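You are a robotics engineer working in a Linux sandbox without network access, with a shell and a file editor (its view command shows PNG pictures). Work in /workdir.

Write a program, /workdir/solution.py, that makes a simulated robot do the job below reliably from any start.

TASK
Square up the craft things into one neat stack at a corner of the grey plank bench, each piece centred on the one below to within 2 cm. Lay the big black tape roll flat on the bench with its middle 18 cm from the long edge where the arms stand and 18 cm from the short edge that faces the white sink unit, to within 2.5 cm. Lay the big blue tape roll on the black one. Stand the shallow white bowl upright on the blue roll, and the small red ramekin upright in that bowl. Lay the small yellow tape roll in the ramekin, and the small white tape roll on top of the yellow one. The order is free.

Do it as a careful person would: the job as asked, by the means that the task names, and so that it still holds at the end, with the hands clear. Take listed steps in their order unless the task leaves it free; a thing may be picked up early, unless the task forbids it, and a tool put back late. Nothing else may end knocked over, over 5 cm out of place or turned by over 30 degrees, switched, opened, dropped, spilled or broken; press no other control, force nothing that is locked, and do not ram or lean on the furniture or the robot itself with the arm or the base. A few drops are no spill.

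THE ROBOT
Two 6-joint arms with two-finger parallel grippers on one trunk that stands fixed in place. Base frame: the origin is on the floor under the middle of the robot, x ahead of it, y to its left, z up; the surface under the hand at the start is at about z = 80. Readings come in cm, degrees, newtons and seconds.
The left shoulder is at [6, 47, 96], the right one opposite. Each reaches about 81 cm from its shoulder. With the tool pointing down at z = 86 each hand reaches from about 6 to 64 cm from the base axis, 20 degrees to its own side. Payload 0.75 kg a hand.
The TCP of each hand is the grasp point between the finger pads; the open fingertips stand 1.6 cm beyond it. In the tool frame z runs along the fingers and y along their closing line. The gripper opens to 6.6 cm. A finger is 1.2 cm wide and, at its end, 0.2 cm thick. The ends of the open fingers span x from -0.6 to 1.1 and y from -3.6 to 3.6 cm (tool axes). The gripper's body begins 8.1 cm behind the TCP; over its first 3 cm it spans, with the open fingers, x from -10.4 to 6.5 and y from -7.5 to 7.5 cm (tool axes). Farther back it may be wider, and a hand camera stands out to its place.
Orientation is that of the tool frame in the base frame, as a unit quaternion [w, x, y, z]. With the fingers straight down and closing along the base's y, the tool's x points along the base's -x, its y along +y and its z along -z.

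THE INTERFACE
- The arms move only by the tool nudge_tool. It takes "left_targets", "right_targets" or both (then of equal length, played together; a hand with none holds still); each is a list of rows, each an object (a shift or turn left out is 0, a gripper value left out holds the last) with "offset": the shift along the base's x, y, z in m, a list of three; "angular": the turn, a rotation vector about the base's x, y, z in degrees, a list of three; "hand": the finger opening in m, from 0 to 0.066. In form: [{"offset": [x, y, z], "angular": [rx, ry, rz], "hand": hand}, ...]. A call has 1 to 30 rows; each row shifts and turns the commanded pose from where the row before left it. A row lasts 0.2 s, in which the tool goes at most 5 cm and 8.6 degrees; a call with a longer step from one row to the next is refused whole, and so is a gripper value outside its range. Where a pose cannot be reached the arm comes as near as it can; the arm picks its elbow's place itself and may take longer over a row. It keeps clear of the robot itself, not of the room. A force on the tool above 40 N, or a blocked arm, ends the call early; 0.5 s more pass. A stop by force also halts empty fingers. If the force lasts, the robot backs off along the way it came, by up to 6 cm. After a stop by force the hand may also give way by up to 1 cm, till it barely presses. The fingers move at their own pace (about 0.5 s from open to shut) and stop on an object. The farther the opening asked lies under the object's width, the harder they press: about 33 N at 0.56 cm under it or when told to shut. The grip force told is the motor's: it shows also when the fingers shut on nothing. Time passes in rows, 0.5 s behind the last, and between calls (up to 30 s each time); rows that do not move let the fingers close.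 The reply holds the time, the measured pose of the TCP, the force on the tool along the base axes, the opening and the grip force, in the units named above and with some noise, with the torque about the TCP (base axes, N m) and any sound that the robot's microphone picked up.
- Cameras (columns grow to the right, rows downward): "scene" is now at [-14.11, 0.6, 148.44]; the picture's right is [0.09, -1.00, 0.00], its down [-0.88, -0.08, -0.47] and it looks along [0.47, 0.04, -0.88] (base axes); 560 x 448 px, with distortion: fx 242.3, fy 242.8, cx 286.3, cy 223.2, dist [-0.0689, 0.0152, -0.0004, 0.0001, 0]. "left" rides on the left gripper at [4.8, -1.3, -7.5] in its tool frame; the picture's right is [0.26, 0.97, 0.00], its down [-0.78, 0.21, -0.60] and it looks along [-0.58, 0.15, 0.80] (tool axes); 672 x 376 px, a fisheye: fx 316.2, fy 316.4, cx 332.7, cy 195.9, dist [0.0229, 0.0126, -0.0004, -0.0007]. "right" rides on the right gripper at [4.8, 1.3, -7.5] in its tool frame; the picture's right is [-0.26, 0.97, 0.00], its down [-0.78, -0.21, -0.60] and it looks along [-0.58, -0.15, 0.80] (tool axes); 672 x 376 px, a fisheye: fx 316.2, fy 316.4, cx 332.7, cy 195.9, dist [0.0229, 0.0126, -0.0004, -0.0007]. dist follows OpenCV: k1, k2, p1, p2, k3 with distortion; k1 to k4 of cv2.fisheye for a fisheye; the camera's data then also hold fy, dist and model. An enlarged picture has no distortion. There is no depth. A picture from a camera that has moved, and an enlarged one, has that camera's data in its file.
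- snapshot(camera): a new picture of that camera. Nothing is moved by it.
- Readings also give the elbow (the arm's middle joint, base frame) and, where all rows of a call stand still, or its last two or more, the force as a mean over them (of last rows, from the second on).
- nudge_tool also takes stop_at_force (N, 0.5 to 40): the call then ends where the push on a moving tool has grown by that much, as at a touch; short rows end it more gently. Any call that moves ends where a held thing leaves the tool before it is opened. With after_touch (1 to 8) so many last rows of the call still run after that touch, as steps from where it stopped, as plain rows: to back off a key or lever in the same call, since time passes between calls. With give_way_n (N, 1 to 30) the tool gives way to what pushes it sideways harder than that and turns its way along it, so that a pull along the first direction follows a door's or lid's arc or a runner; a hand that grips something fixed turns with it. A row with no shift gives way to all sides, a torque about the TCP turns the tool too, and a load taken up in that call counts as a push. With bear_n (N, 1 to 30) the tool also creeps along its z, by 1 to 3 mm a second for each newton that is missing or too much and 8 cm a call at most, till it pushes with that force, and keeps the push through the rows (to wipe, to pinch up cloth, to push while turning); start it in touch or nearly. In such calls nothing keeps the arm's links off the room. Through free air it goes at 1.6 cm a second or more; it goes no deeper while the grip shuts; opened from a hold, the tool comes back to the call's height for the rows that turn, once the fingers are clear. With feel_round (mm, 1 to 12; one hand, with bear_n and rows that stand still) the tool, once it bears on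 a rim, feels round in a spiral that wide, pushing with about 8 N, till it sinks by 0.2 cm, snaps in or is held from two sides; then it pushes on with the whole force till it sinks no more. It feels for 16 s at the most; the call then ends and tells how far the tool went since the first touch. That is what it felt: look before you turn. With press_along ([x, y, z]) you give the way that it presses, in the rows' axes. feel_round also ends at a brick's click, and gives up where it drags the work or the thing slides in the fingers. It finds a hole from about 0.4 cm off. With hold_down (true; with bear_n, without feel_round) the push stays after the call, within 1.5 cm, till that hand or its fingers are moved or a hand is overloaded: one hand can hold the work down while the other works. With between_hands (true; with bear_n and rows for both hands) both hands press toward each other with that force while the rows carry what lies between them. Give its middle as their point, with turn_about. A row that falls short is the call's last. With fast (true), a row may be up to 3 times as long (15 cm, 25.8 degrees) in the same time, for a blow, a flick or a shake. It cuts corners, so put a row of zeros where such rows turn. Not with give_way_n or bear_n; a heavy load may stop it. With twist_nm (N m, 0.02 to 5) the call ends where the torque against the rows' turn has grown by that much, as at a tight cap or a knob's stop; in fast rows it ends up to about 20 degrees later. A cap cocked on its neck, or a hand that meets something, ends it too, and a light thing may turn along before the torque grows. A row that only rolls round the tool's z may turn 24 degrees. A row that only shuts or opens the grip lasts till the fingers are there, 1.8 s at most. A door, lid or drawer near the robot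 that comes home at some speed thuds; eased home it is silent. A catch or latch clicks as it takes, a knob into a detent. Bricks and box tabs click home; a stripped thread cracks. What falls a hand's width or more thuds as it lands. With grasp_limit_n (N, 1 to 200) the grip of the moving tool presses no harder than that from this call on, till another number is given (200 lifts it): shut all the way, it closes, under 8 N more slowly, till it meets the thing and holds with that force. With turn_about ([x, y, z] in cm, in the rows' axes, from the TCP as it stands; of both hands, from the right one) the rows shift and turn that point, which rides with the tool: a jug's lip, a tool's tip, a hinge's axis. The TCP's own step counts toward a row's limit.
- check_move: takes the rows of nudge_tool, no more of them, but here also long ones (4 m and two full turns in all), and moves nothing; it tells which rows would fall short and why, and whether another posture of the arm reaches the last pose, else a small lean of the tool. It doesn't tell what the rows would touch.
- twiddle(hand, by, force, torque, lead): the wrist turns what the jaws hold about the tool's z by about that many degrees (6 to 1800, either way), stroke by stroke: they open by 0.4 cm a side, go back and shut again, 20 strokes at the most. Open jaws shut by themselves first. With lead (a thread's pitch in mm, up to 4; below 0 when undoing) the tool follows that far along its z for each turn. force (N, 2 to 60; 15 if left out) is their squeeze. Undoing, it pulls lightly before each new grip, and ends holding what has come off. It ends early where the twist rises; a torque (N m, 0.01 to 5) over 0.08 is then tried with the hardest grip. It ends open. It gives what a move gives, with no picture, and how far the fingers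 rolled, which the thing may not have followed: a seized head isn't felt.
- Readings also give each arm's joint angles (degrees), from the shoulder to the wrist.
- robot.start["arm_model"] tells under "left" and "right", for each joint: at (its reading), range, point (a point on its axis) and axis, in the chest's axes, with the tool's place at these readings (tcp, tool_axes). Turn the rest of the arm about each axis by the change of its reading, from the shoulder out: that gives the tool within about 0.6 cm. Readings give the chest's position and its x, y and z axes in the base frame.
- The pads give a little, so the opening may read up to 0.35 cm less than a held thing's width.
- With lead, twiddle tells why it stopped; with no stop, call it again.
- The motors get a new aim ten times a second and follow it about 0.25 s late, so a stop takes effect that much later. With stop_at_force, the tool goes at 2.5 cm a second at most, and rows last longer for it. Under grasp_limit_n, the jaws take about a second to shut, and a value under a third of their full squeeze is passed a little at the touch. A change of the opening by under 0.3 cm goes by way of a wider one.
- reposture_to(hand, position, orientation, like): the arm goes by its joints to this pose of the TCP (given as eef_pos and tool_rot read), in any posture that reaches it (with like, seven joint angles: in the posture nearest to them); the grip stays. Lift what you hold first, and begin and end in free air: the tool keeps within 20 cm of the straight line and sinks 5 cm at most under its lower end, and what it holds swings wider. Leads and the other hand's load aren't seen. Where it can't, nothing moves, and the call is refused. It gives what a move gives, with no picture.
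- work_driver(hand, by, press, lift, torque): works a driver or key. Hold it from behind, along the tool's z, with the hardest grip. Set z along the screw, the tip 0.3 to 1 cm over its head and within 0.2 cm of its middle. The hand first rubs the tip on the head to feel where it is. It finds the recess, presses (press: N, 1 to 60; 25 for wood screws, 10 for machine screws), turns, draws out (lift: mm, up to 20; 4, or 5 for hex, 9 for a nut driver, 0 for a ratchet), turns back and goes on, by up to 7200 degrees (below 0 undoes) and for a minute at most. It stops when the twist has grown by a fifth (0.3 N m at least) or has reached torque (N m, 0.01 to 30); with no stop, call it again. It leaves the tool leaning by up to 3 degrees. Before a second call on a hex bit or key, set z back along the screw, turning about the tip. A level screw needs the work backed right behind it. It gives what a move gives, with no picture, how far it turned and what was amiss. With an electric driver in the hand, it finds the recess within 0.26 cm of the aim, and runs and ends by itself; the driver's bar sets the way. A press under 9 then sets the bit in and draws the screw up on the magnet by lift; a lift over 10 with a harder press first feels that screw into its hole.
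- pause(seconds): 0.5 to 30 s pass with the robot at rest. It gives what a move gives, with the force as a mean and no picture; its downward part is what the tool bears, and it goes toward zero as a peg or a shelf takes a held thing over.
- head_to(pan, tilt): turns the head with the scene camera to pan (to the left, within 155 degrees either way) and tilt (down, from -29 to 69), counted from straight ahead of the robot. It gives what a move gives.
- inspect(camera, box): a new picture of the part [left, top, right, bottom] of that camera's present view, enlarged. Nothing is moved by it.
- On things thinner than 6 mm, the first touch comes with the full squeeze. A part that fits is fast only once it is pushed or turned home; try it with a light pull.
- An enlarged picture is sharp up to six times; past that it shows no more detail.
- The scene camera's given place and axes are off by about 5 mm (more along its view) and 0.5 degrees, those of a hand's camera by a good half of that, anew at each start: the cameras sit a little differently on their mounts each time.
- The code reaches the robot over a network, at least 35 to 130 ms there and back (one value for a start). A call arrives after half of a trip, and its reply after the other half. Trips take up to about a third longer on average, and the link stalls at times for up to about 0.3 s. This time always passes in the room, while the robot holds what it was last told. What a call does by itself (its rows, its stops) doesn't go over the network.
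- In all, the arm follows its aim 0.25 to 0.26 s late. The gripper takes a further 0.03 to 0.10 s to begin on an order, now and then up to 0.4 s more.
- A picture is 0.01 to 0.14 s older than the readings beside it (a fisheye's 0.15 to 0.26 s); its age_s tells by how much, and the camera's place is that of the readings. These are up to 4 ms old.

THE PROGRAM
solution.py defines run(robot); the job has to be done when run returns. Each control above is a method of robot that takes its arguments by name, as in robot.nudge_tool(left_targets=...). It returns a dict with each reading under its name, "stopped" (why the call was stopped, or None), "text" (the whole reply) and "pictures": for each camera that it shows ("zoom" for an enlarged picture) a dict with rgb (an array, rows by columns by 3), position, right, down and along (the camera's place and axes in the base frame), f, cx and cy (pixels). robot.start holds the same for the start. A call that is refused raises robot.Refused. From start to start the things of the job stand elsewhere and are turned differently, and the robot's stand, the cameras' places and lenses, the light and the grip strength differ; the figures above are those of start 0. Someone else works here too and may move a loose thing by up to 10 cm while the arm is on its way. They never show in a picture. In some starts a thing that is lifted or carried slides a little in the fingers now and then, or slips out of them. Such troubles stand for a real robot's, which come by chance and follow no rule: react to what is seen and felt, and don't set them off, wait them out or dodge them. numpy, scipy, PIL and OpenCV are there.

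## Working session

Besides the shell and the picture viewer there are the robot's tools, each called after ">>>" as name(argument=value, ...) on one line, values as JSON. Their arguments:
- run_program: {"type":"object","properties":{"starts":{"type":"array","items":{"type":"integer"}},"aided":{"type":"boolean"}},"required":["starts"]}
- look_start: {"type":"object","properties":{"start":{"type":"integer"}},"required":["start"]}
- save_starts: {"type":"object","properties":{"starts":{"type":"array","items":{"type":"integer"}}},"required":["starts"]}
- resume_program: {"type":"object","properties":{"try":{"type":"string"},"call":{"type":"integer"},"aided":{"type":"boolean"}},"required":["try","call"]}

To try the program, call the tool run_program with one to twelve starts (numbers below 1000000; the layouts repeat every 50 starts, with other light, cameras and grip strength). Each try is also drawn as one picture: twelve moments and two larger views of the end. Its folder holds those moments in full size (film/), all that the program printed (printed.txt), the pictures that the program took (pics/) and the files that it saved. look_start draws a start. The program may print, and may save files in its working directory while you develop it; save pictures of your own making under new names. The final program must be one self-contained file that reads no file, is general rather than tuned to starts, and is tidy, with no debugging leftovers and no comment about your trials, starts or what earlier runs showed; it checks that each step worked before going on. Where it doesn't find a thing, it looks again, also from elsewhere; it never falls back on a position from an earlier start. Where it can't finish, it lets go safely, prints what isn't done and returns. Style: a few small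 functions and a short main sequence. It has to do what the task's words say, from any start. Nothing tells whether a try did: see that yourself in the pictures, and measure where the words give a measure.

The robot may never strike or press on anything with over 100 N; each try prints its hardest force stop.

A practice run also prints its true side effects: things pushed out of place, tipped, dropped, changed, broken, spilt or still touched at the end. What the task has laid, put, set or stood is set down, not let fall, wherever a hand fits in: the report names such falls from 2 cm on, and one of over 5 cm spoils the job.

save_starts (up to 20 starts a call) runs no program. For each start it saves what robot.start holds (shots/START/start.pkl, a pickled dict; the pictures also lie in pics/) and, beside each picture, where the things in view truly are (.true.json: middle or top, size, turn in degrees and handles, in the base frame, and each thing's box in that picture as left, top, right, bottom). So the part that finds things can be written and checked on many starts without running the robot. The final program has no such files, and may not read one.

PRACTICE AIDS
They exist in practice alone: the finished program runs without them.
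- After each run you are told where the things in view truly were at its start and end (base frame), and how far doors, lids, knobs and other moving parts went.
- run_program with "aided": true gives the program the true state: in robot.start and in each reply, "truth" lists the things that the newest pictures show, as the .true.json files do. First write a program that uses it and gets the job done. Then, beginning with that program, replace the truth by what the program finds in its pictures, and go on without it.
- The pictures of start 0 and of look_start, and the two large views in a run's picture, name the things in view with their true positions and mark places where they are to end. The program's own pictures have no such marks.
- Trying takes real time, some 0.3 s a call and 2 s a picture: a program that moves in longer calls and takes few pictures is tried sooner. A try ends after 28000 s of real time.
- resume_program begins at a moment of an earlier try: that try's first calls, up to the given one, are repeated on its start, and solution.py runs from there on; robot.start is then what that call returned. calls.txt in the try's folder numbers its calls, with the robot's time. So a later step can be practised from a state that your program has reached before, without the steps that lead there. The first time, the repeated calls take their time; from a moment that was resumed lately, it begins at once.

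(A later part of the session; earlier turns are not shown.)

```bash
cd /workdir && ls runs | tail -20 && cat u.py && grep -v '^ *[0-9]* *c[0-9]' runs/016_start11/log.txt | head -120
```

```text
014_start40
014_start47
014_start48
014_start5
014_start6
015_start55
015_start83
015_start90
016_start10
016_start11
016_start12
016_start13
016_start14
016_start15
016_start16
016_start17
016_start18
016_start7
016_start8
016_start9
import json,glob,pickle,sys,os
import numpy as np,cv2
from PIL import Image
import sol
from sol import *
np.set_printoptions(suppress=True,linewidth=200,precision=2)
def loadpic(path):
    d=json.load(open(path[:-4]+'.json')); d={k:(np.array(v) if isinstance(v,list) else v) for k,v in d.items()}
    d['rgb']=np.array(Image.open(path).convert('RGB')); return d
def sheet(ims,cols,name='m.png',w=None):
    if w: ims=[cv2.resize(i,(w,int(i.shape[0]*w/i.shape[1])),interpolation=cv2.INTER_AREA) for i in ims]
    H=max(i.shape[0] for i in ims);W=max(i.shape[1] for i in ims)
    out=np.zeros((H*((len(ims)+cols-1)//cols),W*cols,3),np.uint8)
    for k,i in enumerate(ims): out[k//cols*H:k//cols*H+i.shape[0],k%cols*W:k%cols*W+i.shape[1]]=i
    Image.fromarray(out).save(name)
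def viewof(e):
    v=View(e['cam'],e['eye']); v.axes=e['axes']
    v.free=np.unpackbits(e['free'])[:v.free.size].reshape(v.free.shape).astype(np.float32); return v
def dots(img,v,pts,col,r=0):
    for p in v.project(pts).reshape(-1,2):
        if abs(p).max()<5000: cv2.circle(img,(int(round(p[0])),int(round(p[1]))),r,col,-1)
def show(e,fitres=None,scale=1):
    v=viewof(e); img=np.ascontiguousarray(e['cam']['rgb']).copy()
    G={k:Pose(*p) for k,p in e['guesses'].items()}; g=list(G.values())[-1]
    o=np.vstack([piece_outline(k,p,v.eye).points for k,p in G.items()])
    f=fitres or e['fit']
    dots(img,v,o,(255,0,255),1); dots(img,v,f[0]+(o-g.top)@f[1].T,(0,255,0),1)
    return img
def logs(pat='runs/01[4-9]_start*'):
    for d in sorted(glob.glob(pat)):
        if os.path.exists(d+'/log.pkl'): yield d,pickle.load(open(d+'/log.pkl','rb'))
TN={'black roll':'duct tape','blue roll':'masking tape','bowl':'shallow bowl','ramekin':'ramekin','yellow roll':'insulating tape','white roll':'insulating tape'}
def truetop(e,name,near):
    c=[t for t in e['cam'].get('truth') or [] if t['name']==TN[name] and 'centre' in t]
    if not c: return None,None
    t=min(c,key=lambda t:np.linalg.norm(np.array(t['centre'])+PIECES[name].height/2*UP-near))
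    return np.array(t['centre'])+PIECES[name].height/2*UP,t['tilt']
  12    #0 survey zoom ['black roll'] d [ 1.12 -0.43 -0.89] up [-0. -0.] q 0.74/1.00 
  12    #1 survey zoom ['black roll'] d [-0.44 -0.    0.77] up [-0.01 -0.  ] q 0.92/1.00 
  12    #2 survey zoom ['blue roll'] d [-0.94  0.23  0.8 ] up [-0.01  0.  ] q 1.00/1.00 
  12    #3 survey zoom ['bowl'] d [-1.12 -0.61  0.95] up [-0.01 -0.  ] q 0.94/1.00 
  12    #4 survey zoom ['ramekin'] d [-1.26 -0.12  0.95] up [-0.01 -0.01] q 0.99/1.00 
  12    #5 survey zoom ['yellow roll'] d [-0.7  -0.42  0.7 ] up [-0.01 -0.  ] q 0.99/1.00 
  12    #6 survey zoom ['white roll'] d [-1.29  0.16  1.  ] up [-0.  0.] q 1.00/1.00 
  12    #7 survey zoom ['white roll'] d [-0.09 -0.14  0.15] up [-0.  0.] q 1.00/1.00 
  12    #8 survey zoom ['yellow roll'] d [ 0.1   0.07 -0.13] up [-0.01 -0.  ] q 0.99/1.00 
  12    #9 survey zoom ['ramekin'] d [-0.43 -0.02  0.08] up [-0.01 -0.01] q 0.99/1.00 
  12    #10 survey zoom ['bowl'] d [-0.29 -0.11  0.08] up [-0.01 -0.  ] q 0.94/1.00 
  12    #11 survey zoom ['blue roll'] d [-0.12 -0.07 -0.07] up [-0.01  0.  ] q 1.00/1.00 
  12    #12 survey zoom ['black roll'] d [ 1.96 -0.34 -1.77] up [-0. -0.] q 0.74/1.00 
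  12    #13 survey zoom ['black roll'] d [-0.01  0.09 -0.1 ] up [-0.01 -0.  ] q 0.92/1.00 
  12 built 0 goal [39.07 -5.8  80.  ] whi[ 52.7 -19.2  81.9] yel[36.3 25.8 81.9] ram[64.7  8.6 84.6] bow[51.3 24.9 84.3] blu[ 67.3 -15.1  82.5] bla[38.2  7.9 84.8]
  12 MOVE black roll left cost 1.9 [1, 20] yaw -66 -43 to [39.07 -5.8  84.8 ] 0.0s
  22    #14 pick hand ['black roll'] d [-0.72  0.97 -0.15] up [ 0. -0.] q 0.78/0.81 
  25    #15 pick hand ['black roll'] d [-0.01  0.07 -0.04] up [-0. -0.] q 0.47/0.49 
  30   picked, shift [ 0.71 -1.01  0.16] twist [-0.39 -0.08  0.  ] opening 1.79
  34    #16 place zoom ['black roll'] d [-0.34  0.55 -0.03] up [-0.   -0.01] q 0.61/1.00 
  36    #17 place zoom ['black roll'] d [0.03 0.   0.01] up [-0.01 -0.  ] q 0.62/1.00 
  41   placed, shift [ 0.41 -0.45  0.18] twist [-0.21 -0.61 -0.  ] miss [-0.03  0.09  0.07]
  48    #18 survey zoom ['white roll'] d [-0.18  0.04  0.16] up [-0.01  0.  ] q 1.00/1.00 
  48    #19 survey zoom ['yellow roll'] d [ 0.1   0.07 -0.14] up [-0.01 -0.  ] q 1.00/1.00 
  48    #20 survey zoom ['ramekin'] d [-0.16 -0.03  0.13] up [-0.01 -0.01] q 1.00/1.00 
  48    #21 survey zoom ['bowl'] d [-0.05 -0.02  0.06] up [-0.01 -0.  ] q 0.90/1.00 
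  48    #22 survey zoom ['blue roll'] d [ 0.04 -0.   -0.04] up [-0.01 -0.  ] q 0.99/1.00 
  48    #23 survey zoom ['black roll'] d [ 0.07  0.07 -0.02] up [-0.01 -0.  ] q 0.94/1.00 
  48 built 1 goal [39.07 -5.8  80.  ] whi[ 52.7 -19.2  81.9] yel[36.3 25.8 81.9] ram[64.7  8.6 84.6] bow[51.3 24.9 84.3] blu[ 67.3 -15.   82.5] bla[39.1 -5.7 84.8]
  48 MOVE blue roll right cost 5.3 [-1, 35] yaw 14 68 to [39.12 -5.72 87.3 ] 0.0s
  55    #24 pick hand ['blue roll'] d [0.07 0.2  0.31] up [-0.01 -0.01] q 0.72/0.73 
  59    #25 pick hand ['blue roll'] d [-0.04 -0.07 -0.  ] up [0. 0.] q 0.51/0.51 
  65   picked, shift [ 0.71 -1.09 -0.05] twist [-0.82  0.33 -0.  ] opening 1.68
  72    #26 place zoom ['blue roll'] d [ 0.03  0.01 -0.13] up [ 0.   -0.02] q 0.79/1.00 
  72    #27 place foot ['black roll'] d [ 0.02  0.01 -0.  ] up [-0.  0.] q 0.59/1.00 
  73    #28 place zoom ['blue roll'] d [-0.06 -0.05  0.07] up [0.01 0.  ] q 0.83/1.00 
  78   placed, shift [ 0.68 -1.13 -0.2 ] twist [0.57 0.93 0.01] miss [0.28 0.21 0.41]
  85    #29 survey zoom ['white roll'] d [-0.16  0.05  0.16] up [-0.01 -0.  ] q 1.00/1.00 
  85    #30 survey zoom ['yellow roll'] d [ 0.09  0.05 -0.12] up [-0.01 -0.  ] q 1.00/1.00 
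  85    #31 survey zoom ['ramekin'] d [-0.06  0.    0.07] up [-0.01 -0.01] q 0.99/1.00 
  85    #32 survey zoom ['bowl'] d [-0.06 -0.02  0.06] up [-0.01 -0.  ] q 0.90/1.00 
  85    #33 survey zoom ['blue roll'] d [ 0.39  0.32 -0.29] up [-0.01 -0.  ] q 0.99/1.00 
  85    #34 survey foot ['black roll'] d [ 0.    0.01 -0.  ] up [-0.  0.] q 0.61/1.00 
  85 built 2 goal [39.07 -5.8  80.  ] whi[ 52.7 -19.2  81.9] yel[36.3 25.8 81.9] ram[64.8  8.6 84.6] bow[51.3 24.9 84.3] blu[39.3 -5.4 87.3] bla[39.1 -5.7 84.8]
  85 MOVE bowl left cost 1.4 [1, 10] yaw -40 -28 to [39.27 -5.38 91.6 ] 0.0s
  91    #35 pick hand ['bowl'] d [-3.13  4.45 -0.05] up [0. 0.] q 0.47/0.48 
  94    #36 pick hand ['bowl'] d [-0.23  0.34 -0.05] up [0.01 0.  ] q 0.48/0.48 
 101   picked, shift [ 4.04 -5.86  0.21] twist [ 0.33 -0.43  0.  ] opening 0.39
 108    #37 place zoom ['bowl'] d [-2.   -0.26 -0.83] up [0.05 0.08] q 0.19/1.00 FAIL
 108    #38 place zoom ['bowl'] d [-2.24  0.96 -2.33] up [-0.17  0.47] q 0.29/1.00 FAIL
 108    #39 place foot ['blue roll'] d [0.04 0.01 0.  ] up [0. 0.] q 0.57/1.00 
 112    #40 place zoom ['bowl'] d [ 0.02 -0.01 -1.  ] up [-0.09  0.1 ] q 0.21/1.00 FAIL
 112    #41 place zoom ['bowl'] d [-2.09  1.27 -1.88] up [-0.21 -0.33] q 0.34/1.00 FAIL
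 115   placed, shift [ 4.04 -5.86  0.21] twist [ 0.33 -0.43  0.  ] miss [ 0.2   0.07 -0.01]
 121    #42 survey zoom ['white roll'] d [-0.15  0.04  0.16] up [-0.01  0.  ] q 1.00/1.00 
 121    #43 survey zoom ['yellow roll'] d [ 0.1   0.05 -0.13] up [-0.01 -0.  ] q 1.00/1.00 
 121    #44 survey zoom ['ramekin'] d [-0.15 -0.02  0.11] up [-0.01 -0.01] q 1.00/1.00 
 121    #45 survey zoom ['bowl'] d [-0.97 -0.56 -1.31] up [-0.16  0.14] q 0.35/1.00 FAIL
 121    #46 survey zoom ['bowl'] d [-0.27  0.1  -0.86] up [-0.05  0.  ] q 0.30/1.00 FAIL
 121    #47 survey zoom ['bowl'] d [-0.13  0.8  -0.23] up [ 0.03 -0.04] q 0.28/1.00 FAIL
 121    #48 survey zoom ['bowl'] d [-0.86  0.36 -0.26] up [ 0.02 -0.02] q 0.34/1.00 FAIL
 121    #49 survey zoom ['bowl'] d [-0.3  -0.15  0.44] up [ 0.04 -0.03] q 0.33/1.00 FAIL
 121    #50 survey zoom ['bowl'] d [ 0.1  -0.71 -0.09] up [0.01 0.02] q 0.29/1.00 FAIL
 121    #51 survey zoom ['bowl'] d [ 0.08 -1.23 -0.55] up [-0.03  0.07] q 0.36/1.00 FAIL
 121    #52 survey zoom ['bowl'] d [ 0.39  1.05 -1.62] up [-0.12 -0.03] q 0.35/1.00 FAIL
 121    #53 survey zoom ['bowl'] d [-1.85  0.42  0.17] up [0.1  0.09] q 0.33/1.00 FAIL
 121    #54 survey zoom ['bowl'] d [-0.48 -0.03 -0.49] up [-0.17  0.13] q 0.39/1.00 FAIL
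 121    #55 survey zoom ['bowl'] d [-2.82 -2.15  0.02] up [ 0.07 -0.38] q 0.34/1.00 FAIL
 121    #56 survey zoom ['bowl'] d [-0.    0.15  0.7 ] up [ 0.12 -0.23] q 0.43/1.00 FAIL
 121    #57 survey zoom ['bowl'] d [ 1.03  0.   -1.14] up [ 0.05 -0.21] q 0.30/1.00 FAIL
 121    #58 survey zoom ['bowl'] d [ 3.48 -1.93 -3.74] up [-0.24  0.33] q 0.30/1.00 FAIL
 121    #59 survey zoom ['bowl'] d [ 0.95  0.65 -2.01] up [ 0.05 -0.23] q 0.31/1.00 FAIL
 121    #60 survey zoom ['bowl'] d [-2.07  1.34  1.68] up [-0.34  0.07] q 0.43/1.00 FAIL
 121    #61 survey zoom ['bowl'] d [-2.84  1.59 -1.66] up [-0.01 -0.05] q 0.33/1.00 FAIL
 136    #62 survey hand ['bowl'] d [-0.16  0.15  0.09] up [ 0.   -0.07] q 0.39/1.00 FAIL
 136    #63 survey hand ['bowl'] d [ 0.08 -0.72  0.2 ] up [ 0.16 -0.13] q 0.41/0.78 FAIL
 136    #64 survey hand ['bowl'] d [ 0.65 -1.61 -2.32] up [ 0.07 -0.02] q 0.27/0.96 FAIL
 136    #65 survey hand ['bowl'] d [ 0.23 -0.66 -0.09] up [ 0.16 -0.05] q 0.18/1.00 FAIL
 136    #66 survey hand ['bowl'] d [-1.47 -0.58 -0.17] up [ 0.14 -0.06] q 0.26/0.70 FAIL
 136    #67 survey hand ['bowl'] d [ 0.24  0.07 -0.88] up [ 0.06 -0.01] q 0.32/0.78 FAIL
 136    #68 survey hand ['bowl'] d [ 0.12 -0.5   0.33] up [-0.02  0.01] q 0.22/0.71 FAIL
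 136    #69 survey hand ['bowl'] d [-0.46  0.23 -2.39] up [ 0.05 -0.02] q 0.23/0.63 FAIL
 136    #70 survey hand ['bowl'] d [ 2.95 -0.51 -0.61] up [-0.03 -0.29] q 0.46/1.00 FAIL
 136    #71 survey hand ['bowl'] d [ 0.67 -0.56 -0.29] up [ 0.14 -0.13] q 0.45/0.80 
 136    #72 survey zoom ['blue roll'] d [ 0.75 -0.71 -0.35] up [-0.01 -0.  ] q 0.91/1.00 
 136    #73 survey foot ['black roll'] d [ 0.02 -0.    0.  ] up [ 0. -0.] q 0.55/1.00 
 136 built 2 goal [39.07 -5.8  80.  ] whi[ 52.7 -19.2  81.9] yel[36.3 25.8 81.9] ram[64.7  8.6 84.6] bow[64.5  6.  84. ]~11 blu[39.7 -6.1 87.3] bla[39.1 -5.7 84.8]
 136 MOVE ramekin left cost 8.7 [1, 35] yaw -18 -47 to [53.99 16.12 84.6 ] 0.4s
 146    #74 pick hand ['ramekin'] d [-0.32 -0.11  0.18] up [-0.  0.] q 0.81/0.81 
 150    #75 pick hand ['ramekin'] d [ 0.02  0.01 -0.06] up [0.01 0.  ] q 0.49/0.50 
 156   picked, shift [ 1.01 -0.99  0.09] twist [ 0.27 -0.19  0.  ] opening 0.72
 164    #76 place zoom ['ramekin'] d [-0.25  0.44 -0.09] up [-0.13  0.06] q 0.80/1.00 
 166    #77 place zoom ['ramekin'] d [ 0.27 -0.03 -0.24] up [0.01 0.01] q 0.82/1.00 
 172   placed, shift [ 1.09 -0.62 -0.04] twist [-3.4  -7.43  0.08] miss [-0.09  0.13 -0.04]
 178    #78 survey zoom ['white roll'] d [-0.15  0.05  0.16] up [-0.01  0.  ] q 1.00/1.00 
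 178    #79 survey zoom ['yellow roll'] d [ 0.1   0.05 -0.14] up [-0.01 -0.  ] q 1.00/1.00 
 178    #80 survey zoom ['ramekin'] d [-0.2   0.19 -0.13] up [-0.01 -0.  ] q 1.00/1.00 
 178    #81 survey zoom ['bowl'] d [-2.07  1.32 -0.4 ] up [ 0.12 -0.26] q 0.34/1.00 FAIL
 178    #82 survey zoom ['bowl'] d [ 1.03 -0.06 -2.63] up [-0.04  0.03] q 0.25/1.00 FAIL
 178    #83 survey zoom ['bowl'] d [-0.3   0.78 -0.04] up [ 0.03 -0.03] q 0.29/1.00 FAIL
 178    #84 survey zoom ['bowl'] d [ 0.53  0.2  -1.37] up [ 0.01 -0.06] q 0.35/1.00 FAIL
 178    #85 survey zoom ['bowl'] d [-0.19 -0.17  0.31] up [ 0.03 -0.03] q 0.30/1.00 FAIL
 178    #86 survey zoom ['bowl'] d [-0.45 -1.05  0.09] up [-0.02  0.06] q 0.33/1.00 FAIL
 178    #87 survey zoom ['bowl'] d [-0.23  1.07 -0.53] up [-0.14 -0.03] q 0.35/1.00 FAIL
 178    #88 survey zoom ['bowl'] d [-1.46  0.66 -0.39] up [0.09 0.11] q 0.34/1.00 FAIL
 178    #89 survey zoom ['bowl'] d [0.69 0.01 1.22] up [ 0.04 -0.04] q 0.33/1.00 FAIL
 178    #90 survey zoom ['bowl'] d [-0.43 -0.03 -0.56] up [-0.17  0.13] q 0.40/1.00 FAIL
 178    #91 survey zoom ['bowl'] d [-2.87 -2.17  0.08] up [ 0.07 -0.38] q 0.34/1.00 FAIL
 178    #92 survey zoom ['bowl'] d [ 0.6   0.27 -1.48] up [ 0.01 -0.06] q 0.32/1.00 FAIL
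 178    #93 survey zoom ['bowl'] d [ 0.7  -1.24 -1.47] up [0.12 0.15] q 0.50/1.00 FAIL
 178    #94 survey zoom ['bowl'] d [ 1.2   0.63 -1.93] up [-0.01 -0.21] q 0.31/1.00 FAIL
 178    #95 survey zoom ['bowl'] d [-1.99  1.34  1.52] up [-0.35  0.09] q 0.44/1.00 FAIL
 178    #96 survey zoom ['bowl'] d [-2.83  1.61 -1.68] up [-0.01 -0.05] q 0.33/1.00 FAIL
 178    #97 survey zoom ['bowl'] d [ 0.92 -0.15  0.42] up [0.39 0.02] q 0.38/1.00 FAIL
 193    #98 survey hand ['bowl'] d [-0.37 -0.25 -0.4 ] up [ 0.14 -0.02] q 0.30/1.00 FAIL
 193    #99 survey hand ['bowl'] d [ 0.21 -0.47  1.07] up [ 0.09 -0.02] q 0.33/1.00 FAIL
 193    #100 survey hand ['bowl'] d [ 0.38 -1.32 -1.68] up [ 0.1  -0.01] q 0.28/0.92 FAIL
 193    #101 survey hand ['bowl'] d [-1.28  0.65 -1.05] up [-0.   -0.02] q 0.18/0.58 FAIL
 193    #102 survey hand ['bowl'] d [ 0.36 -0.99  0.05] up [-0.09  0.01] q 0.33/0.72 FAIL
 193    #103 survey hand ['bowl'] d [ 1.21 -0.57 -0.79] up [-0.04 -0.  ] q 0.24/0.63 FAIL
```

```bash
cd /workdir && for f in runs/01[4-6]_start*/log.txt; do echo $f; grep -h 'picked\|placed' $f | awk '{ $1=""; print }' | sed 's/twist.*//' | tr -d '\n' | sed 's/  */ /g; s/, shift//g; s/picked/P/g; s/placed/L/g'; echo; done | cut -c1-520
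```

```text
runs/014_start19/log.txt
 P [ 0.29 0.11 -0.42] L [ 0.67 0.88 -0.47] P [ 0.1 -0.13 0.45] L [ 0.51 -0.17 0.39] P [-0.2 -0.39 -0.4 ] L [ 0.16 0.42 -0.26] P [ 1. 0.4 -1.1] L [ 0.78 0.61 -1.23] P [ 0.26 0.06 -0.19] L [ 0.26 0.06 -0.19] P [0.06 0.3 0.09] L [ 0.57 0.24 -0.01] P [0.2 0.16 0.1 ] L [ 0.28 0.29 -0.05] 
runs/014_start2/log.txt
 P [0.29 0.3 0.66] L [0.56 0.59 0.56] P [-0.27 1.19 0.55] L [0.48 0.32 0.18] P [0.04 0.95 0.73] L [0.04 0.95 0.73] P [0.05 0.75 0.49] L [-0.42 0.31 0.53] P [-0.08 1.05 0.22] L [-0.26 0.34 0.26] P [0.52 0.38 0.63] L [0.4 0.46 0.46] P [0.37 0.6 0.69] L [0.39 0.51 0.46] 
runs/014_start24/log.txt
 P [-0.41 -0.39 0.04] L [-0.2 -0.29 0.11] P [-0.07 -0.34 -0.02] P [-0.04 -0.37 -0.03] L [-0.13 -0.2 0.11] P [-0.2 -0.41 0.16] L [-0.2 -0.41 0.16] P [-0.35 -0.5 0.33] L [-0.13 -0.64 0.4 ] P [ 0.21 0.26 -0.19] L [-0.34 0.35 0.72] P [-0.48 -0.5 0.01] L [-0.18 -0.19 -0.03] P [-0.23 -0.15 -0.03] L [-0.27 -0.24 -0.23] 
runs/014_start25/log.txt
 P [-0.06 -0.55 -0.24] L [-0.32 -0.48 0.3 ] P [ 0.4 -0.34 0.09] L [ 0.62 -0.55 0.31] P [ 0.5 -0.2 0.19] L [ 0.5 -0.2 0.19] P [-0.33 -0.94 -0.39] L [-0.63 -0.48 -0.41] P [-0.42 -1.67 0.17] L [-1.44 -0.05 -0.13] P [ 0.4 -0.58 -0.27] L [ 0.4 -0.58 -0.27] P [ 0.58 -0.18 0.28] L [ 0.71 -0.16 -0.06] P [ 0.38 -0.21 0.12] L [ 1.04 -0.2 -0.02] 
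runs/014_start33/log.txt
 P [-0.19 -0.27 -0.03] L [-0.03 -0.27 0.23] P [-0.21 -0.57 0.12] L [-0.16 -0.58 -0. ] P [-0.33 -1.07 0.82] L [ 0.21 -1.33 0.83] P [-0.43 -0.57 0.36] L [-2.15 0.13 2.54] P [-0.54 -0.67 0.05] L [-0.03 -0.15 0.33] P [-0.07 -0.32 0.05] L [-0.16 -0.74 -0.2 ] P [-0.48 -1.12 0.67] L [-0.48 -1.12 0.67] P [-0.09 -0.01 -0.06] L [ 0.08 -0.44 -0.26] P [-0.19 -0.61 0.09] L [ 0.33 -0.58 1.7 ] 
runs/014_start40/log.txt
 P [0.32 0.37 0.04] L [0.12 0.67 0.13] P [ 0.72 -0.32 -0.01] L [ 1.21 -0.49 0.27] P [-0.01 0.08 -0.08] L [0.13 0.41 0.19] P [ 0.39 0.29 -0.13] L [ 0.11 0.7 -0. ] P [ 0.52 0.16 -0.04] L [ 0.62 0.34 -0.19] P [0.37 0.36 0.13] L [ 0.54 0.31 -0.02] 
runs/014_start47/log.txt
 P [0.69 0.2 0.07] L [0.97 0.11 0.01] P [ 0.82 -0.3 0.08] L [1.11 0.15 0.13] P [ 0.11 -0.55 -0. ] L [ 0.01 -0.2 0.19] P [ 0.97 -0.4 0.46] L [0.91 0.27 0.46] P [ 0.72 -0.81 0.08] L [ 1.01 -1.03 0.72] P [ 0.49 -0.21 0.23] L [ 0.63 -0.14 -0.06] P [ 0.64 -0.24 0.06] L [ 0.64 -0.24 0.06] 
runs/014_start48/log.txt
 P [-0.64 0.33 0.17] L [-0.45 -0.06 0.71] P [ 0.15 1.09 -0.05] L [-0.29 0.2 -0.45] P [-0.69 -0.67 0.38] L [-1.28 0.15 0.56] P [ 0.55 0.59 -0.04] L [ 0.55 0.59 -0.04] P [-0.48 -1.16 0.93] L [-1.07 0.34 0.35] P [-0.73 0.01 -0.06] L [-1.1 -0.04 1.1 ] P [-0.1 0.03 0.5 ] L [-0.1 0.03 0.5 ] P [0.31 0.68 0.03] L [ 0.47 0.76 -0.35] P [ 0.32 0.61 -0.14] L [ 0.32 0.61 -0.14] 
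runs/014_start5/log.txt
 P [-0.27 -0.21 0.1 ] L [-0.44 -0.3 0.04] P [-0.05 -0.28 0.08] L [ 0.11 -0.09 0.25] P [-0.62 -0.81 0.42] L [-0.78 -0.18 -0.36] P [-0.25 -0.62 0.23] L [-0.37 0.24 0.54] P [ 0.06 -0.46 0.04] L [ 0.06 -0.46 0.04] P [-0.1 -0.28 0.47] L [-0.1 -0.24 -0.07] P [-0.2 -0.17 0.1 ] L [ 0.03 -0.26 -0.11] 
runs/014_start6/log.txt
 P [-0.63 -0.39 -0.02] L [-0.39 -0.01 0.06] P [-0.59 0.3 0.03] L [-0.58 -0.19 -0.13] P [-1.58 -0.07 0.27] L [-0.54 -0.07 0.87] P [-1.76 0.56 0.96] L [-0.79 -0.26 0.79] P [-0.16 -0.19 -0.1 ] L [-0.09 0.1 -0.18] P [-0.07 0.27 0.03] L [-0.08 0.25 -0.31] 
runs/015_start55/log.txt
 P [0.76 0.43 0.14] L [0.37 0.21 0.25] P [ 0.32 0.45 -0.03] L [0.74 0.46 0.04] P [0.35 0.53 0.05] L [0.35 0.53 0.05] P [0.17 0.17 0.4 ] L [-0.27 0.5 0.4 ] P [0.12 0.11 0.28] L [0.26 0.82 0.18] P [ 0.69 0.33 -0.01] L [ 0.69 0.33 -0.01] P [0.45 0.54 0.34] L [0.59 0.19 0.05] P [0.35 0.59 0.08] L [0.6 0.18 0.06] 
runs/015_start83/log.txt
 P [-0.53 1.09 -0.02] L [-0.52 1.02 0.06] P [-0.68 1.26 0.14] L [-0.31 0.77 -0.78] P [-0.03 0.75 0.17] L [-0.37 0.2 0.11] P [-0.5 1.06 -0.12] L [-0.55 0.97 -0.12] P [-0.66 1.37 0.23] L [-0.23 0.12 -0.19] P [-0.19 0.64 0.04] L [-0.19 0.64 0.04] P [-0.51 1.18 -0.11] L [-0.36 0.96 0.03] P [-0.37 1.15 0.02] L [-0.35 0.99 0.06] 
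runs/015_start90/log.txt
 P [-0.45 0.61 0.04] L [-0.78 0.62 0.24] P [-0.26 -0.27 -0.09] L [ 0.29 -0.39 0.28] P [-0.99 0.25 -0.02] L [-0.75 0.57 0.38] P [-0.63 0.46 -0.03] L [-0.38 0.87 -0.55] P [-0.35 0.29 -0.05] L [-0.2 0.52 -0.02] P [-0.32 0.29 0.14] L [-0.26 0.34 0.09] 
runs/016_start10/log.txt
 P [ 0.87 -0.64 0.35] L [ 0.53 -0.49 0.34] P [ 1.13 -0.5 -0.18] L [ 1.4 -0.45 -0.07] P [ 0.86 -0.04 0.47] L [ 0.7 -0.5 0.53] P [ 0.72 -0.3 0.49] L [ 0.82 -0.01 0.11] P [ 0.9 -0.25 0.23] L [ 0.74 -0.44 0.36] P [ 0.87 -0.23 0.2 ] L [ 0.69 -0.46 0.33] P [ 1.22 -0.49 -0.09] L [ 1.2 -0.55 -0.21] 
runs/016_start11/log.txt
 P [ 0.71 -1.01 0.16] L [ 0.41 -0.45 0.18] P [ 0.71 -1.09 -0.05] L [ 0.68 -1.13 -0.2 ] P [ 4.04 -5.86 0.21] L [ 4.04 -5.86 0.21] P [ 1.01 -0.99 0.09] L [ 1.09 -0.62 -0.04] 
runs/016_start12/log.txt
 P [-0.59 0.62 0.02] L [-0.48 0.44 0.09] P [-0.37 0.34 0.07] P [-0.23 0.25 0.33] L [-0.08 0.36 0.17] P [-0.37 -0.08 0.4 ] L [ 0.25 0.13 -1.12] P [-0.32 -0.23 0.28] L [0.58 0.04 0.24] P [-0.51 0.06 0.1 ] L [-0.51 0.06 0.1 ] P [-0.67 0.33 0.02] L [-0.58 0.41 0.03] P [-0.41 0.41 0.14] L [-0.61 0.39 0.03] 
runs/016_start13/log.txt
 P [-0.07 0.73 0.09] L [0.03 0.73 0.3 ] P [0.17 0.6 0.08] L [ 0.12 0.6 -0.27] P [0.01 0.48 0.25] L [0.05 0.61 0.53] P [0.12 0.35 0.1 ] L [ 0.36 0.02 -0.04] P [ 0.72 1.38 -0.47] L [ 0.72 1.38 -0.47] P [-0.07 0.67 0.02] L [0.09 0.67 0.15] P [0.14 0.65 0.07] L [0.02 0.64 0.14] 
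runs/016_start14/log.txt
 P [-1.26 -1.06 0.4 ] L [-1.49 -0.77 0.47] P [-0.83 0.07 0.35] L [-1. 0.1 0.27] P [-0.87 0.17 0.05] L [-0.87 0.17 0.05] P [-0.92 -0.37 0.6 ] L [-1.33 -0.79 0.98] P [-1. -0.46 0.66] L [-1.04 -0.3 0.85] P [-1.36 -1.22 0.15] L [-1.36 -1.22 0.15] P [-1.14 0.24 0.13] L [-1.01 0.19 0.09] P [-0.97 0.27 0.09] L [-0.98 0.17 0.13] 
runs/016_start15/log.txt
 P [-0.82 0.28 0.23] L [-0.84 0.69 0.54] P [-0.7 0.87 0.27] L [-0.89 0.91 -0.04] P [-0.71 0.96 0.04] L [-0.71 0.96 0.04] P [-1.05 0.33 0.45] L [-1.04 0.58 0.47] P [-0.45 0.88 -0.04] L [-0.06 0.74 -0.1 ] P [-1.05 0.15 0.08] L [-1.05 0.15 0.08] P [-1.4 1.11 0.13] L [-0.87 1.07 0.05] P [-0.96 0.98 0.12] L [-0.85 1.05 0.07] 
runs/016_start16/log.txt
 P [-0.26 -0.22 0.08] L [ 0.06 -0.03 0.3 ] P [ 0.16 -0.59 -0.17] L [ 0.4 -0.29 -0.07] P [-0.68 -0.04 -0.05] L [-0.54 0.38 -0.22] P [-0.04 -0.36 0.07] L [ 0.6 -0.31 -0.16] P [0.03 0.15 0.05] L [0.03 0.15 0.05] P [-0.3 -0.43 0.12] L [-0.19 -0.32 0.13] P [-0.28 -0.31 -0. ] L [-0.23 -0.36 0.05] 
runs/016_start17/log.txt
 P [-0.67 -1.4 0.11] L [-0.88 -1.4 0.14] P [-1.08 -1.6 -0.04] L [-0.72 -1.7 -0.24] P [-0.92 -1.31 0.01] L [-0.92 -1.31 0.01] P [-1.08 -1.9 0.64] L [-1.92 -2.02 0.56] P [-0.8 -1.81 -0.12] P [-0.87 -1.73 -0.16] L [-0.45 -1.36 -1.35] P [-1.14 -2.2 -0.14] L [-1.14 -2.2 -0.14] P [-0.56 -1.52 0.1 ] L [-0.73 -1.47 -0.06] P [-0.58 -1.43 0.1 ] L [-0.71 -1.43 0.04] 
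runs/016_start18/log.txt
 P [0.24 1.08 0.12] L [0.15 1.53 0.49] P [-0.64 1.13 0.53] L [-0.1 1.26 0.69] P [0.44 1.22 0.02] L [0.21 0.98 0.12] P [ 0.35 1.45 -0.07] L [ 0.4 1.43 -0.17] P [ 0.12 1.46 -0.07] L [-0.06 1.51 0.18] P [-1.08 1.82 0.29] L [-0.89 1.51 0.28] 
runs/016_start7/log.txt
 P [ 0.14 0.48 -0.03] L [0.1 0.51 0.1 ] P [-0.01 0.67 0.1 ] P [-0.05 0.68 0.07] L [0.18 0.63 0.3 ] P [ 0.04 0.34 -0.1 ] L [ 0.17 0.2 -0.21] P [-0.12 0.3 -0.24] L [ 0.13 0.74 -0.29] P [ 0.24 0.51 -0.05] L [0.26 0.64 0.03] P [-0.01 0.63 0.21] L [0.11 0.44 0.45] 
runs/016_start8/log.txt
 P [-1.31 -1.47 0.07] L [-1.39 -1.4 -0.01] P [-1.46 -0.89 0.34] L [-1.09 -0.66 0.33] P [-1.32 -1.45 0.01] L [-1. -1.43 -0.28] P [-1.23 -1.36 0.1 ] L [-1.09 -1.51 -0.18] P [-1.33 -1.4 0. ] L [-0.89 -1.45 -0.28] P [-1.23 -1.37 0.06] L [-1.18 -1.38 -0.3 ] P [-1.21 -1.28 -0.04] L [-1.61 -1.22 0.03] P [-1.17 -1.41 0.17] L [-0.93 -1.51 -0.39] P [-1.19 -1.28 0.01] L [-1.22 -1.4 -0.06] P [-1.63 -0.71 0.06] L [-1.47 -0.54 0.06] 
runs/016_start9/log.txt
 P [-0.49 0.62 0.36] L [-0.29 0.72 0.38] P [-0.73 0.1 0.35] L [0.02 0.55 0.29] P [-0.72 -0.51 -0.31] L [-0.89 -0.16 0.43] P [-0.42 0.12 0.64] L [0.07 0.18 0.12] P [ 0.09 -0.01 -0.09] L [ 0.09 -0.01 -0.09] P [-0.76 0.62 0.37] L [-0.59 0.41 0.18] P [-0.77 0.65 0.12] L [-0.6 0.37 0.19] 
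```

```bash
cd /workdir && echo "place fails:"; grep -H 'place .*FAIL' runs/01[56]_start*/log.txt | cut -c1-150; echo "foot q:"; grep -h ' foot ' runs/01[56]_start*/log.txt | awk '{print $3,$5, $(NF)=="FAIL"?$(NF-1):$(NF)}' | sed 's/\/.*//' | sort | awk '{k=$1" "$2; n[k]++; if(!(k in mn))mn[k]=$3; mx[k]=$3} END{for(k in n)print k,n[k],mn[k],mx[k]}'; echo "lowest ok survey q:"; grep -H 'survey zoom' runs/01[56]_start*/log.txt | grep -v FAIL | grep -v start11 | awk '{print $NF,$0}' | sort | head -30 | cut -c1-170; echo "lowest place q"; grep -H 'place zoom' runs/01[56]_start*/log.txt | grep -v FAIL | awk '{print $NF,$0}' | sort | head -14 | cut -c1-170; ls shots | wc -l; ls
```

```text
place fails:
runs/016_start11/log.txt: 108    #37 place zoom ['bowl'] d [-2.   -0.26 -0.83] up [0.05 0.08] q 0.19/1.00 FAIL
runs/016_start11/log.txt: 108    #38 place zoom ['bowl'] d [-2.24  0.96 -2.33] up [-0.17  0.47] q 0.29/1.00 FAIL
runs/016_start11/log.txt: 112    #40 place zoom ['bowl'] d [ 0.02 -0.01 -1.  ] up [-0.09  0.1 ] q 0.21/1.00 FAIL
runs/016_start11/log.txt: 112    #41 place zoom ['bowl'] d [-2.09  1.27 -1.88] up [-0.21 -0.33] q 0.34/1.00 FAIL
foot q:
survey ['blue 68 0.93 1.00
place ['blue 58 0.57 1.00
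place ['black 17 0.58 0.76
survey ['black 113 0.23 0.80
lowest ok survey q:
0.54/1.00 runs/016_start7/log.txt: 141    #51 survey zoom ['ramekin'] d [ 0.38  0.02 -0.36] up [-0.02 -0.01] q 0.54/1.00 
0.55/1.00 runs/015_start90/log.txt: 152    #50 survey zoom ['ramekin'] d [0.   0.   0.01] up [0.01 0.  ] q 0.55/1.00 
0.61/1.00 runs/016_start16/log.txt: 125    #40 survey zoom ['white roll'] d [ 0.04 -0.02 -0.02] up [-0. -0.] q 0.61/1.00 
0.63/1.00 runs/016_start14/log.txt: 162    #49 survey zoom ['ramekin'] d [-0.05 -0.01  0.04] up [-0.01  0.01] q 0.63/1.00 
0.63/1.00 runs/016_start16/log.txt: 197    #59 survey zoom ['white roll'] d [ 0.16 -0.05 -0.17] up [-0.   -0.01] q 0.63/1.00 
0.64/1.00 runs/016_start16/log.txt: 160    #51 survey zoom ['white roll'] d [ 0.17 -0.06 -0.17] up [ 0.   -0.01] q 0.64/1.00 
0.64/1.00 runs/016_start16/log.txt: 240    #70 survey zoom ['white roll'] d [ 0.14 -0.04 -0.15] up [-0.   -0.01] q 0.64/1.00 
0.67/1.00 runs/016_start7/log.txt:  12    #7 survey zoom ['white roll'] d [-0.22 -0.08  0.03] up [-0.01 -0.  ] q 0.67/1.00 
0.68/1.00 runs/016_start10/log.txt: 303    #81 survey zoom ['yellow roll'] d [-0.31  0.46  0.14] up [ 0. -0.] q 0.68/1.00 
0.69/1.00 runs/016_start13/log.txt: 238    #70 survey zoom ['yellow roll'] d [-0.12  0.19  0.14] up [ 0. -0.] q 0.69/1.00 
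0.69/1.00 runs/016_start18/log.txt: 195    #62 survey zoom ['yellow roll'] d [-0.17  0.39 -0.11] up [-0.   -0.01] q 0.69/1.00 
0.69/1.00 runs/016_start8/log.txt: 341    #114 survey zoom ['yellow roll'] d [-0.51  0.18  0.04] up [0. 0.] q 0.69/1.00 
0.70/1.00 runs/015_start90/log.txt: 239    #71 survey zoom ['yellow roll'] d [-0.29  0.06  0.1 ] up [0. 0.] q 0.70/1.00 
0.70/1.00 runs/016_start15/log.txt:  13    #0 survey zoom ['black roll'] d [ 1.4  -0.55 -1.26] up [0.01 0.  ] q 0.70/1.00 
0.70/1.00 runs/016_start15/log.txt:  13    #12 survey zoom ['black roll'] d [ 1.63 -0.72 -1.76] up [0.01 0.  ] q 0.70/1.00 
0.70/1.00 runs/016_start18/log.txt:  12    #0 survey zoom ['black roll'] d [ 2.01 -0.53 -2.09] up [-0.   -0.01] q 0.70/1.00 
0.71/1.00 runs/015_start55/log.txt: 317    #77 survey zoom ['yellow roll'] d [-0.01  0.02  0.  ] up [ 0.01 -0.01] q 0.71/1.00 
0.71/1.00 runs/016_start12/log.txt: 290    #87 survey zoom ['yellow roll'] d [-0.12 -0.04 -0.03] up [0.01 0.  ] q 0.71/1.00 
0.71/1.00 runs/016_start14/log.txt: 287    #78 survey zoom ['yellow roll'] d [-0.16  0.21  0.07] up [-0.01  0.01] q 0.71/1.00 
0.71/1.00 runs/016_start16/log.txt: 240    #71 survey zoom ['yellow roll'] d [-0.18  0.15  0.01] up [-0.  0.] q 0.71/1.00 
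0.71/1.00 runs/016_start8/log.txt:  12    #0 survey zoom ['black roll'] d [ 0.66 -0.16 -0.97] up [0.01 0.  ] q 0.71/1.00 
0.72/1.00 runs/015_start83/log.txt:  12    #0 survey zoom ['black roll'] d [ 1.64 -0.9  -1.72] up [ 0.   -0.01] q 0.72/1.00 
0.72/1.00 runs/015_start83/log.txt:  12    #12 survey zoom ['black roll'] d [ 2.26 -1.18 -2.18] up [ 0.   -0.01] q 0.72/1.00 
0.72/1.00 runs/015_start83/log.txt: 324    #90 survey zoom ['yellow roll'] d [ 0.32  0.27 -0.23] up [-0.   -0.01] q 0.72/1.00 
0.72/1.00 runs/016_start10/log.txt:  13    #11 survey zoom ['black roll'] d [ 1.8  -0.49 -1.97] up [ 0.01 -0.  ] q 0.72/1.00 
0.72/1.00 runs/016_start12/log.txt:  13    #0 survey zoom ['black roll'] d [ 2.96 -1.08 -3.2 ] up [0.01 0.  ] q 0.72/1.00 
0.72/1.00 runs/016_start14/log.txt:  13    #0 survey zoom ['black roll'] d [ 0.02 -0.21 -0.2 ] up [-0.01  0.  ] q 0.72/1.00 
0.72/1.00 runs/016_start7/log.txt:  12    #0 survey zoom ['black roll'] d [ 0.82 -0.11 -0.95] up [-0.   -0.01] q 0.72/1.00 
0.72/1.00 runs/016_start7/log.txt:  12    #13 survey zoom ['black roll'] d [ 1.72 -0.37 -1.99] up [-0.   -0.01] q 0.72/1.00 
0.72/1.00 runs/016_start7/log.txt: 222    #72 survey zoom ['yellow roll'] d [-0.03 -0.05  0.09] up [-0. -0.] q 0.72/1.00 
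lowest place q
0.61/1.00 runs/016_start11/log.txt:  34    #16 place zoom ['black roll'] d [-0.34  0.55 -0.03] up [-0.   -0.01] q 0.61/1.00 
0.62/1.00 runs/016_start11/log.txt:  36    #17 place zoom ['black roll'] d [0.03 0.   0.01] up [-0.01 -0.  ] q 0.62/1.00 
0.64/1.00 runs/016_start18/log.txt:  38    #16 place zoom ['black roll'] d [-0.05  0.    0.07] up [0.01 0.01] q 0.64/1.00 
0.66/1.00 runs/016_start10/log.txt:  39    #16 place zoom ['black roll'] d [-0.04 -0.    0.01] up [ 0. -0.] q 0.66/1.00 
0.66/1.00 runs/016_start15/log.txt:  44    #17 place zoom ['black roll'] d [ 0.02 -0.01 -0.03] up [0. 0.] q 0.66/1.00 
0.66/1.00 runs/016_start18/log.txt:  36    #15 place zoom ['black roll'] d [-0.04  0.45  0.31] up [ 0.   -0.02] q 0.66/1.00 
0.67/1.00 runs/016_start10/log.txt:  37    #15 place zoom ['black roll'] d [-0.28  0.16  0.06] up [0.01 0.01] q 0.67/1.00 
0.67/1.00 runs/016_start14/log.txt:  37    #15 place zoom ['black roll'] d [-0.21  0.3  -0.01] up [0. 0.] q 0.67/1.00 
0.67/1.00 runs/016_start14/log.txt:  39    #16 place zoom ['black roll'] d [-0.02 -0.    0.09] up [ 0. -0.] q 0.67/1.00 
0.67/1.00 runs/016_start7/log.txt:  36    #18 place zoom ['black roll'] d [-0.05 -0.    0.06] up [0.01 0.  ] q 0.67/1.00 
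0.69/1.00 runs/015_start90/log.txt:  58    #25 place zoom ['black roll'] d [ 0.05  0.01 -0.11] up [0. 0.] q 0.69/1.00 
0.69/1.00 runs/016_start15/log.txt:  41    #16 place zoom ['black roll'] d [-0.01  0.45  0.49] up [0.01 0.02] q 0.69/1.00 
0.69/1.00 runs/016_start15/log.txt: 190    #58 place zoom ['ramekin'] d [ 0.41 -0.08 -0.48] up [-0.    0.01] q 0.69/1.00 
0.69/1.00 runs/016_start7/log.txt:  34    #17 place zoom ['black roll'] d [-0.    0.04  0.04] up [-0.   -0.01] q 0.69/1.00 
50
R.pkl
build.sh
dbg.py
ev.py
geo.py
kin.py
lib.py
m.png
m2.png
mont.py
mount.py
mount2.py
pics
reach.py
runs
shots
sol.py
solution.py
src
src_v1
start0
t1.py
t10.py
t11.py
t12.py
t13.py
t14.py
t15.py
t16.py
t17.py
t18.py
t19.py
t2.py
t3.py
t4.py
t5.py
t6.py
t7.py
t8.py
t9.py
truepose.py
u.py
vis.py
```

```bash
cd /workdir && grep -n -B14 -A8 'did not get' runs/016_start10/log.txt | cut -c1-200; grep -h 'pick hand' runs/01[56]_start*/log.txt | grep FAIL | cut -c1-150
```

```text
196- 222       c166 travel 20 cmd [ -6.64 -35.21  11.76] miss [ 0.77  0.33 -0.05] F [-0.4, 2.1, 2.8] o 1.97
197- 223       c167 settle 2 cmd [-0.77 -0.33  0.  ] miss [-0.16  0.23 -1.59] F [9.8, -14.7, 3.5] o 1.98
198- 224       c168 settle 3 cmd [ 0.13 -0.19  4.35] miss [-0.13  0.06  0.84] F [7.3, -9.7, -2.9] o 1.98
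199- 225       c169 settle 3 cmd [ 0.16 -0.11 -3.59] miss [-0.18  0.01  0.3 ] F [1.2, -1.7, 5.9] o 2.03
200- 226       c170 settle 3 cmd [0.17 0.01 1.88] miss [-0.22  0.01  0.9 ] F [-5.8, 7.9, -5.7] o 2.03
201- 227       c171 settle 2 cmd [ 0.22 -0.01 -0.9 ] miss [-0.13 -0.04 -0.52] F [2.7, -6.2, -1.4] o 2.0
202- 228       c172 settle 2 cmd [0.13 0.04 0.52] miss [-0.04  0.08 -0.99] F [-2.5, 2.5, -9.1] o 2.0
203- 229       c173 settle 2 cmd [ 0.04 -0.08  0.99] miss [ 0.06 -0.01  0.11] F [13.8, -21.7, 1.0] o 2.01
204- 229    #67 place hand ['bowl', 'ramekin'] d [ 0.28  0.29 -0.12] up [-0.03 -0.02] q 0.38/0.41 
205- 229    #68 place foot ['blue roll'] d [-0.  0.  0.] up [ 0. -0.] q 1.00/1.00 
206- 230       c176 settle 3 cmd [ 0.12  0.17 -2.74] miss [ 0.21  0.31 -1.25] F [-1.8, 4.5, -3.7] o 2.03
207- 231       c177 settle 2 cmd [-0.21 -0.31  1.25] miss [0.06 0.03 0.83] F [-4.9, 9.2, -1.2] o 2.03
208- 232       c178 settle 2 cmd [-0.06 -0.03 -0.83] miss [ 0.09 -0.07 -0.92] F [4.7, -6.5, 0.1] o 2.04
209- 234       c179 settle 3 cmd [-0.1   0.09  3.67] miss [-0.06  0.11  3.23] F [-3.7, 8.5, -2.2] o 2.04
210: 234 PRINT Trying again: the left hand did not get to where it was sent.
211- 235       c180 rise 3 cmd [ 0.11 -0.17 -2.02] miss [ 0.1  -0.18 -3.51] F [3.8, -5.6, -0.3] o 2.05
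212- 240       c181 travel 21 cmd [  6.4   35.33 -11.55] miss [-0.69 -0.03  2.51] F [6.8, -5.0, 4.5] o 2.11
213- 240       c182 settle 2 cmd [0.69 0.03 0.  ] miss [-0.48  0.2  -0.01] F [-14.0, 6.1, -0.5] o 2.11
214- 242       c183 settle 2 cmd [ 0.48 -0.2   0.01] miss [ 0.08  0.16 -0.08] F [-15.0, 7.9, -1.4] o 2.12
215- 242       c184 settle 2 cmd [-0.08 -0.16 -2.73] miss [ 0.49 -0.18  0.5 ] F [3.9, -1.4, 5.8] o 2.12
216- 244       c185 settle 2 cmd [-0.49  0.18 -0.5 ] miss [-0.08 -0.1  -0.09] F [5.3, -2.1, 4.0] o 2.14
217- 244       c186 settle 2 cmd [ 0.08  0.1  -1.31] miss [-0.04 -0.16  0.25] F [3.1, -3.4, 6.8] o 2.14
218- 246       c187 settle 2 cmd [ 0.04  0.16 -0.25] miss [0.05 0.1  0.04] F [3.4, -0.3, 8.5] o 2.15
 223    #68 pick hand ['yellow roll'] d [ 0.07  0.56 -1.32] up [-0.  0.] q 0.25/1.00 FAIL
  26    #14 pick hand ['black roll'] d [-0.28 -1.11  1.1 ] up [-0.06  0.04] q 0.16/0.58 FAIL
  60    #24 pick hand ['blue roll'] d [-1.01 -0.78 -0.57] up [-0.09  0.07] q 0.08/0.49 FAIL
 202    #113 pick hand ['bowl'] d [ 1.53 -0.07  0.05] up [0.42 0.02] q 0.30/0.86 FAIL
 218    #120 pick hand ['bowl'] d [-0.08 -0.82  1.59] up [ 0.54 -0.04] q 0.32/0.79 FAIL
 233    #127 pick hand ['bowl'] d [ 1.59  2.26 -0.78] up [0.56 0.06] q 0.33/0.83 FAIL
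 250    #134 pick hand ['bowl'] d [0.22 1.38 0.28] up [ 0.63 -0.03] q 0.32/0.92 FAIL
 266    #141 pick hand ['bowl'] d [ 1.4  -2.57 -1.18] up [0.61 0.03] q 0.28/0.83 FAIL
 303    #155 pick hand ['bowl'] d [-0.58  3.29  1.92] up [ 0.56 -0.08] q 0.32/0.78 FAIL
 319    #162 pick hand ['bowl'] d [ 1.29  2.28 -0.86] up [ 0.55 -0.03] q 0.32/0.89 FAIL
 356    #176 pick hand ['bowl'] d [ 1.07  1.79 -0.74] up [ 0.55 -0.04] q 0.40/0.92 FAIL
 372    #183 pick hand ['bowl'] d [ 0.22 -1.25  1.25] up [ 0.54 -0.05] q 0.33/0.79 FAIL
 388    #190 pick hand ['bowl'] d [-0.04  0.61  0.43] up [ 0.64 -0.03] q 0.32/0.92 FAIL
 404    #197 pick hand ['bowl'] d [-0.46  2.37  1.39] up [0.58 0.01] q 0.28/0.71 FAIL
 420    #204 pick hand ['bowl'] d [ 1.05  1.73 -0.67] up [ 0.54 -0.04] q 0.37/0.97 FAIL
 457    #218 pick hand ['bowl'] d [ 1.42  1.55 -1.31] up [ 0.52 -0.01] q 0.35/0.92 FAIL
 494    #232 pick hand ['bowl'] d [ 1.03  1.7  -0.77] up [ 0.54 -0.03] q 0.33/0.92 FAIL
 510    #239 pick hand ['bowl'] d [ 0.21 -2.75 -0.21] up [0.66 0.  ] q 0.35/0.74 FAIL
 527    #246 pick hand ['bowl'] d [ 1.21  1.65 -1.13] up [ 0.53 -0.01] q 0.35/0.89 FAIL
 123    #43 pick hand ['bowl'] d [-0.74  0.94  0.65] up [-0.04  0.07] q 0.15/0.46 FAIL
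  58    #25 pick hand ['blue roll'] d [0.62 0.6  1.06] up [-0.06 -0.01] q 0.08/0.55 FAIL
```

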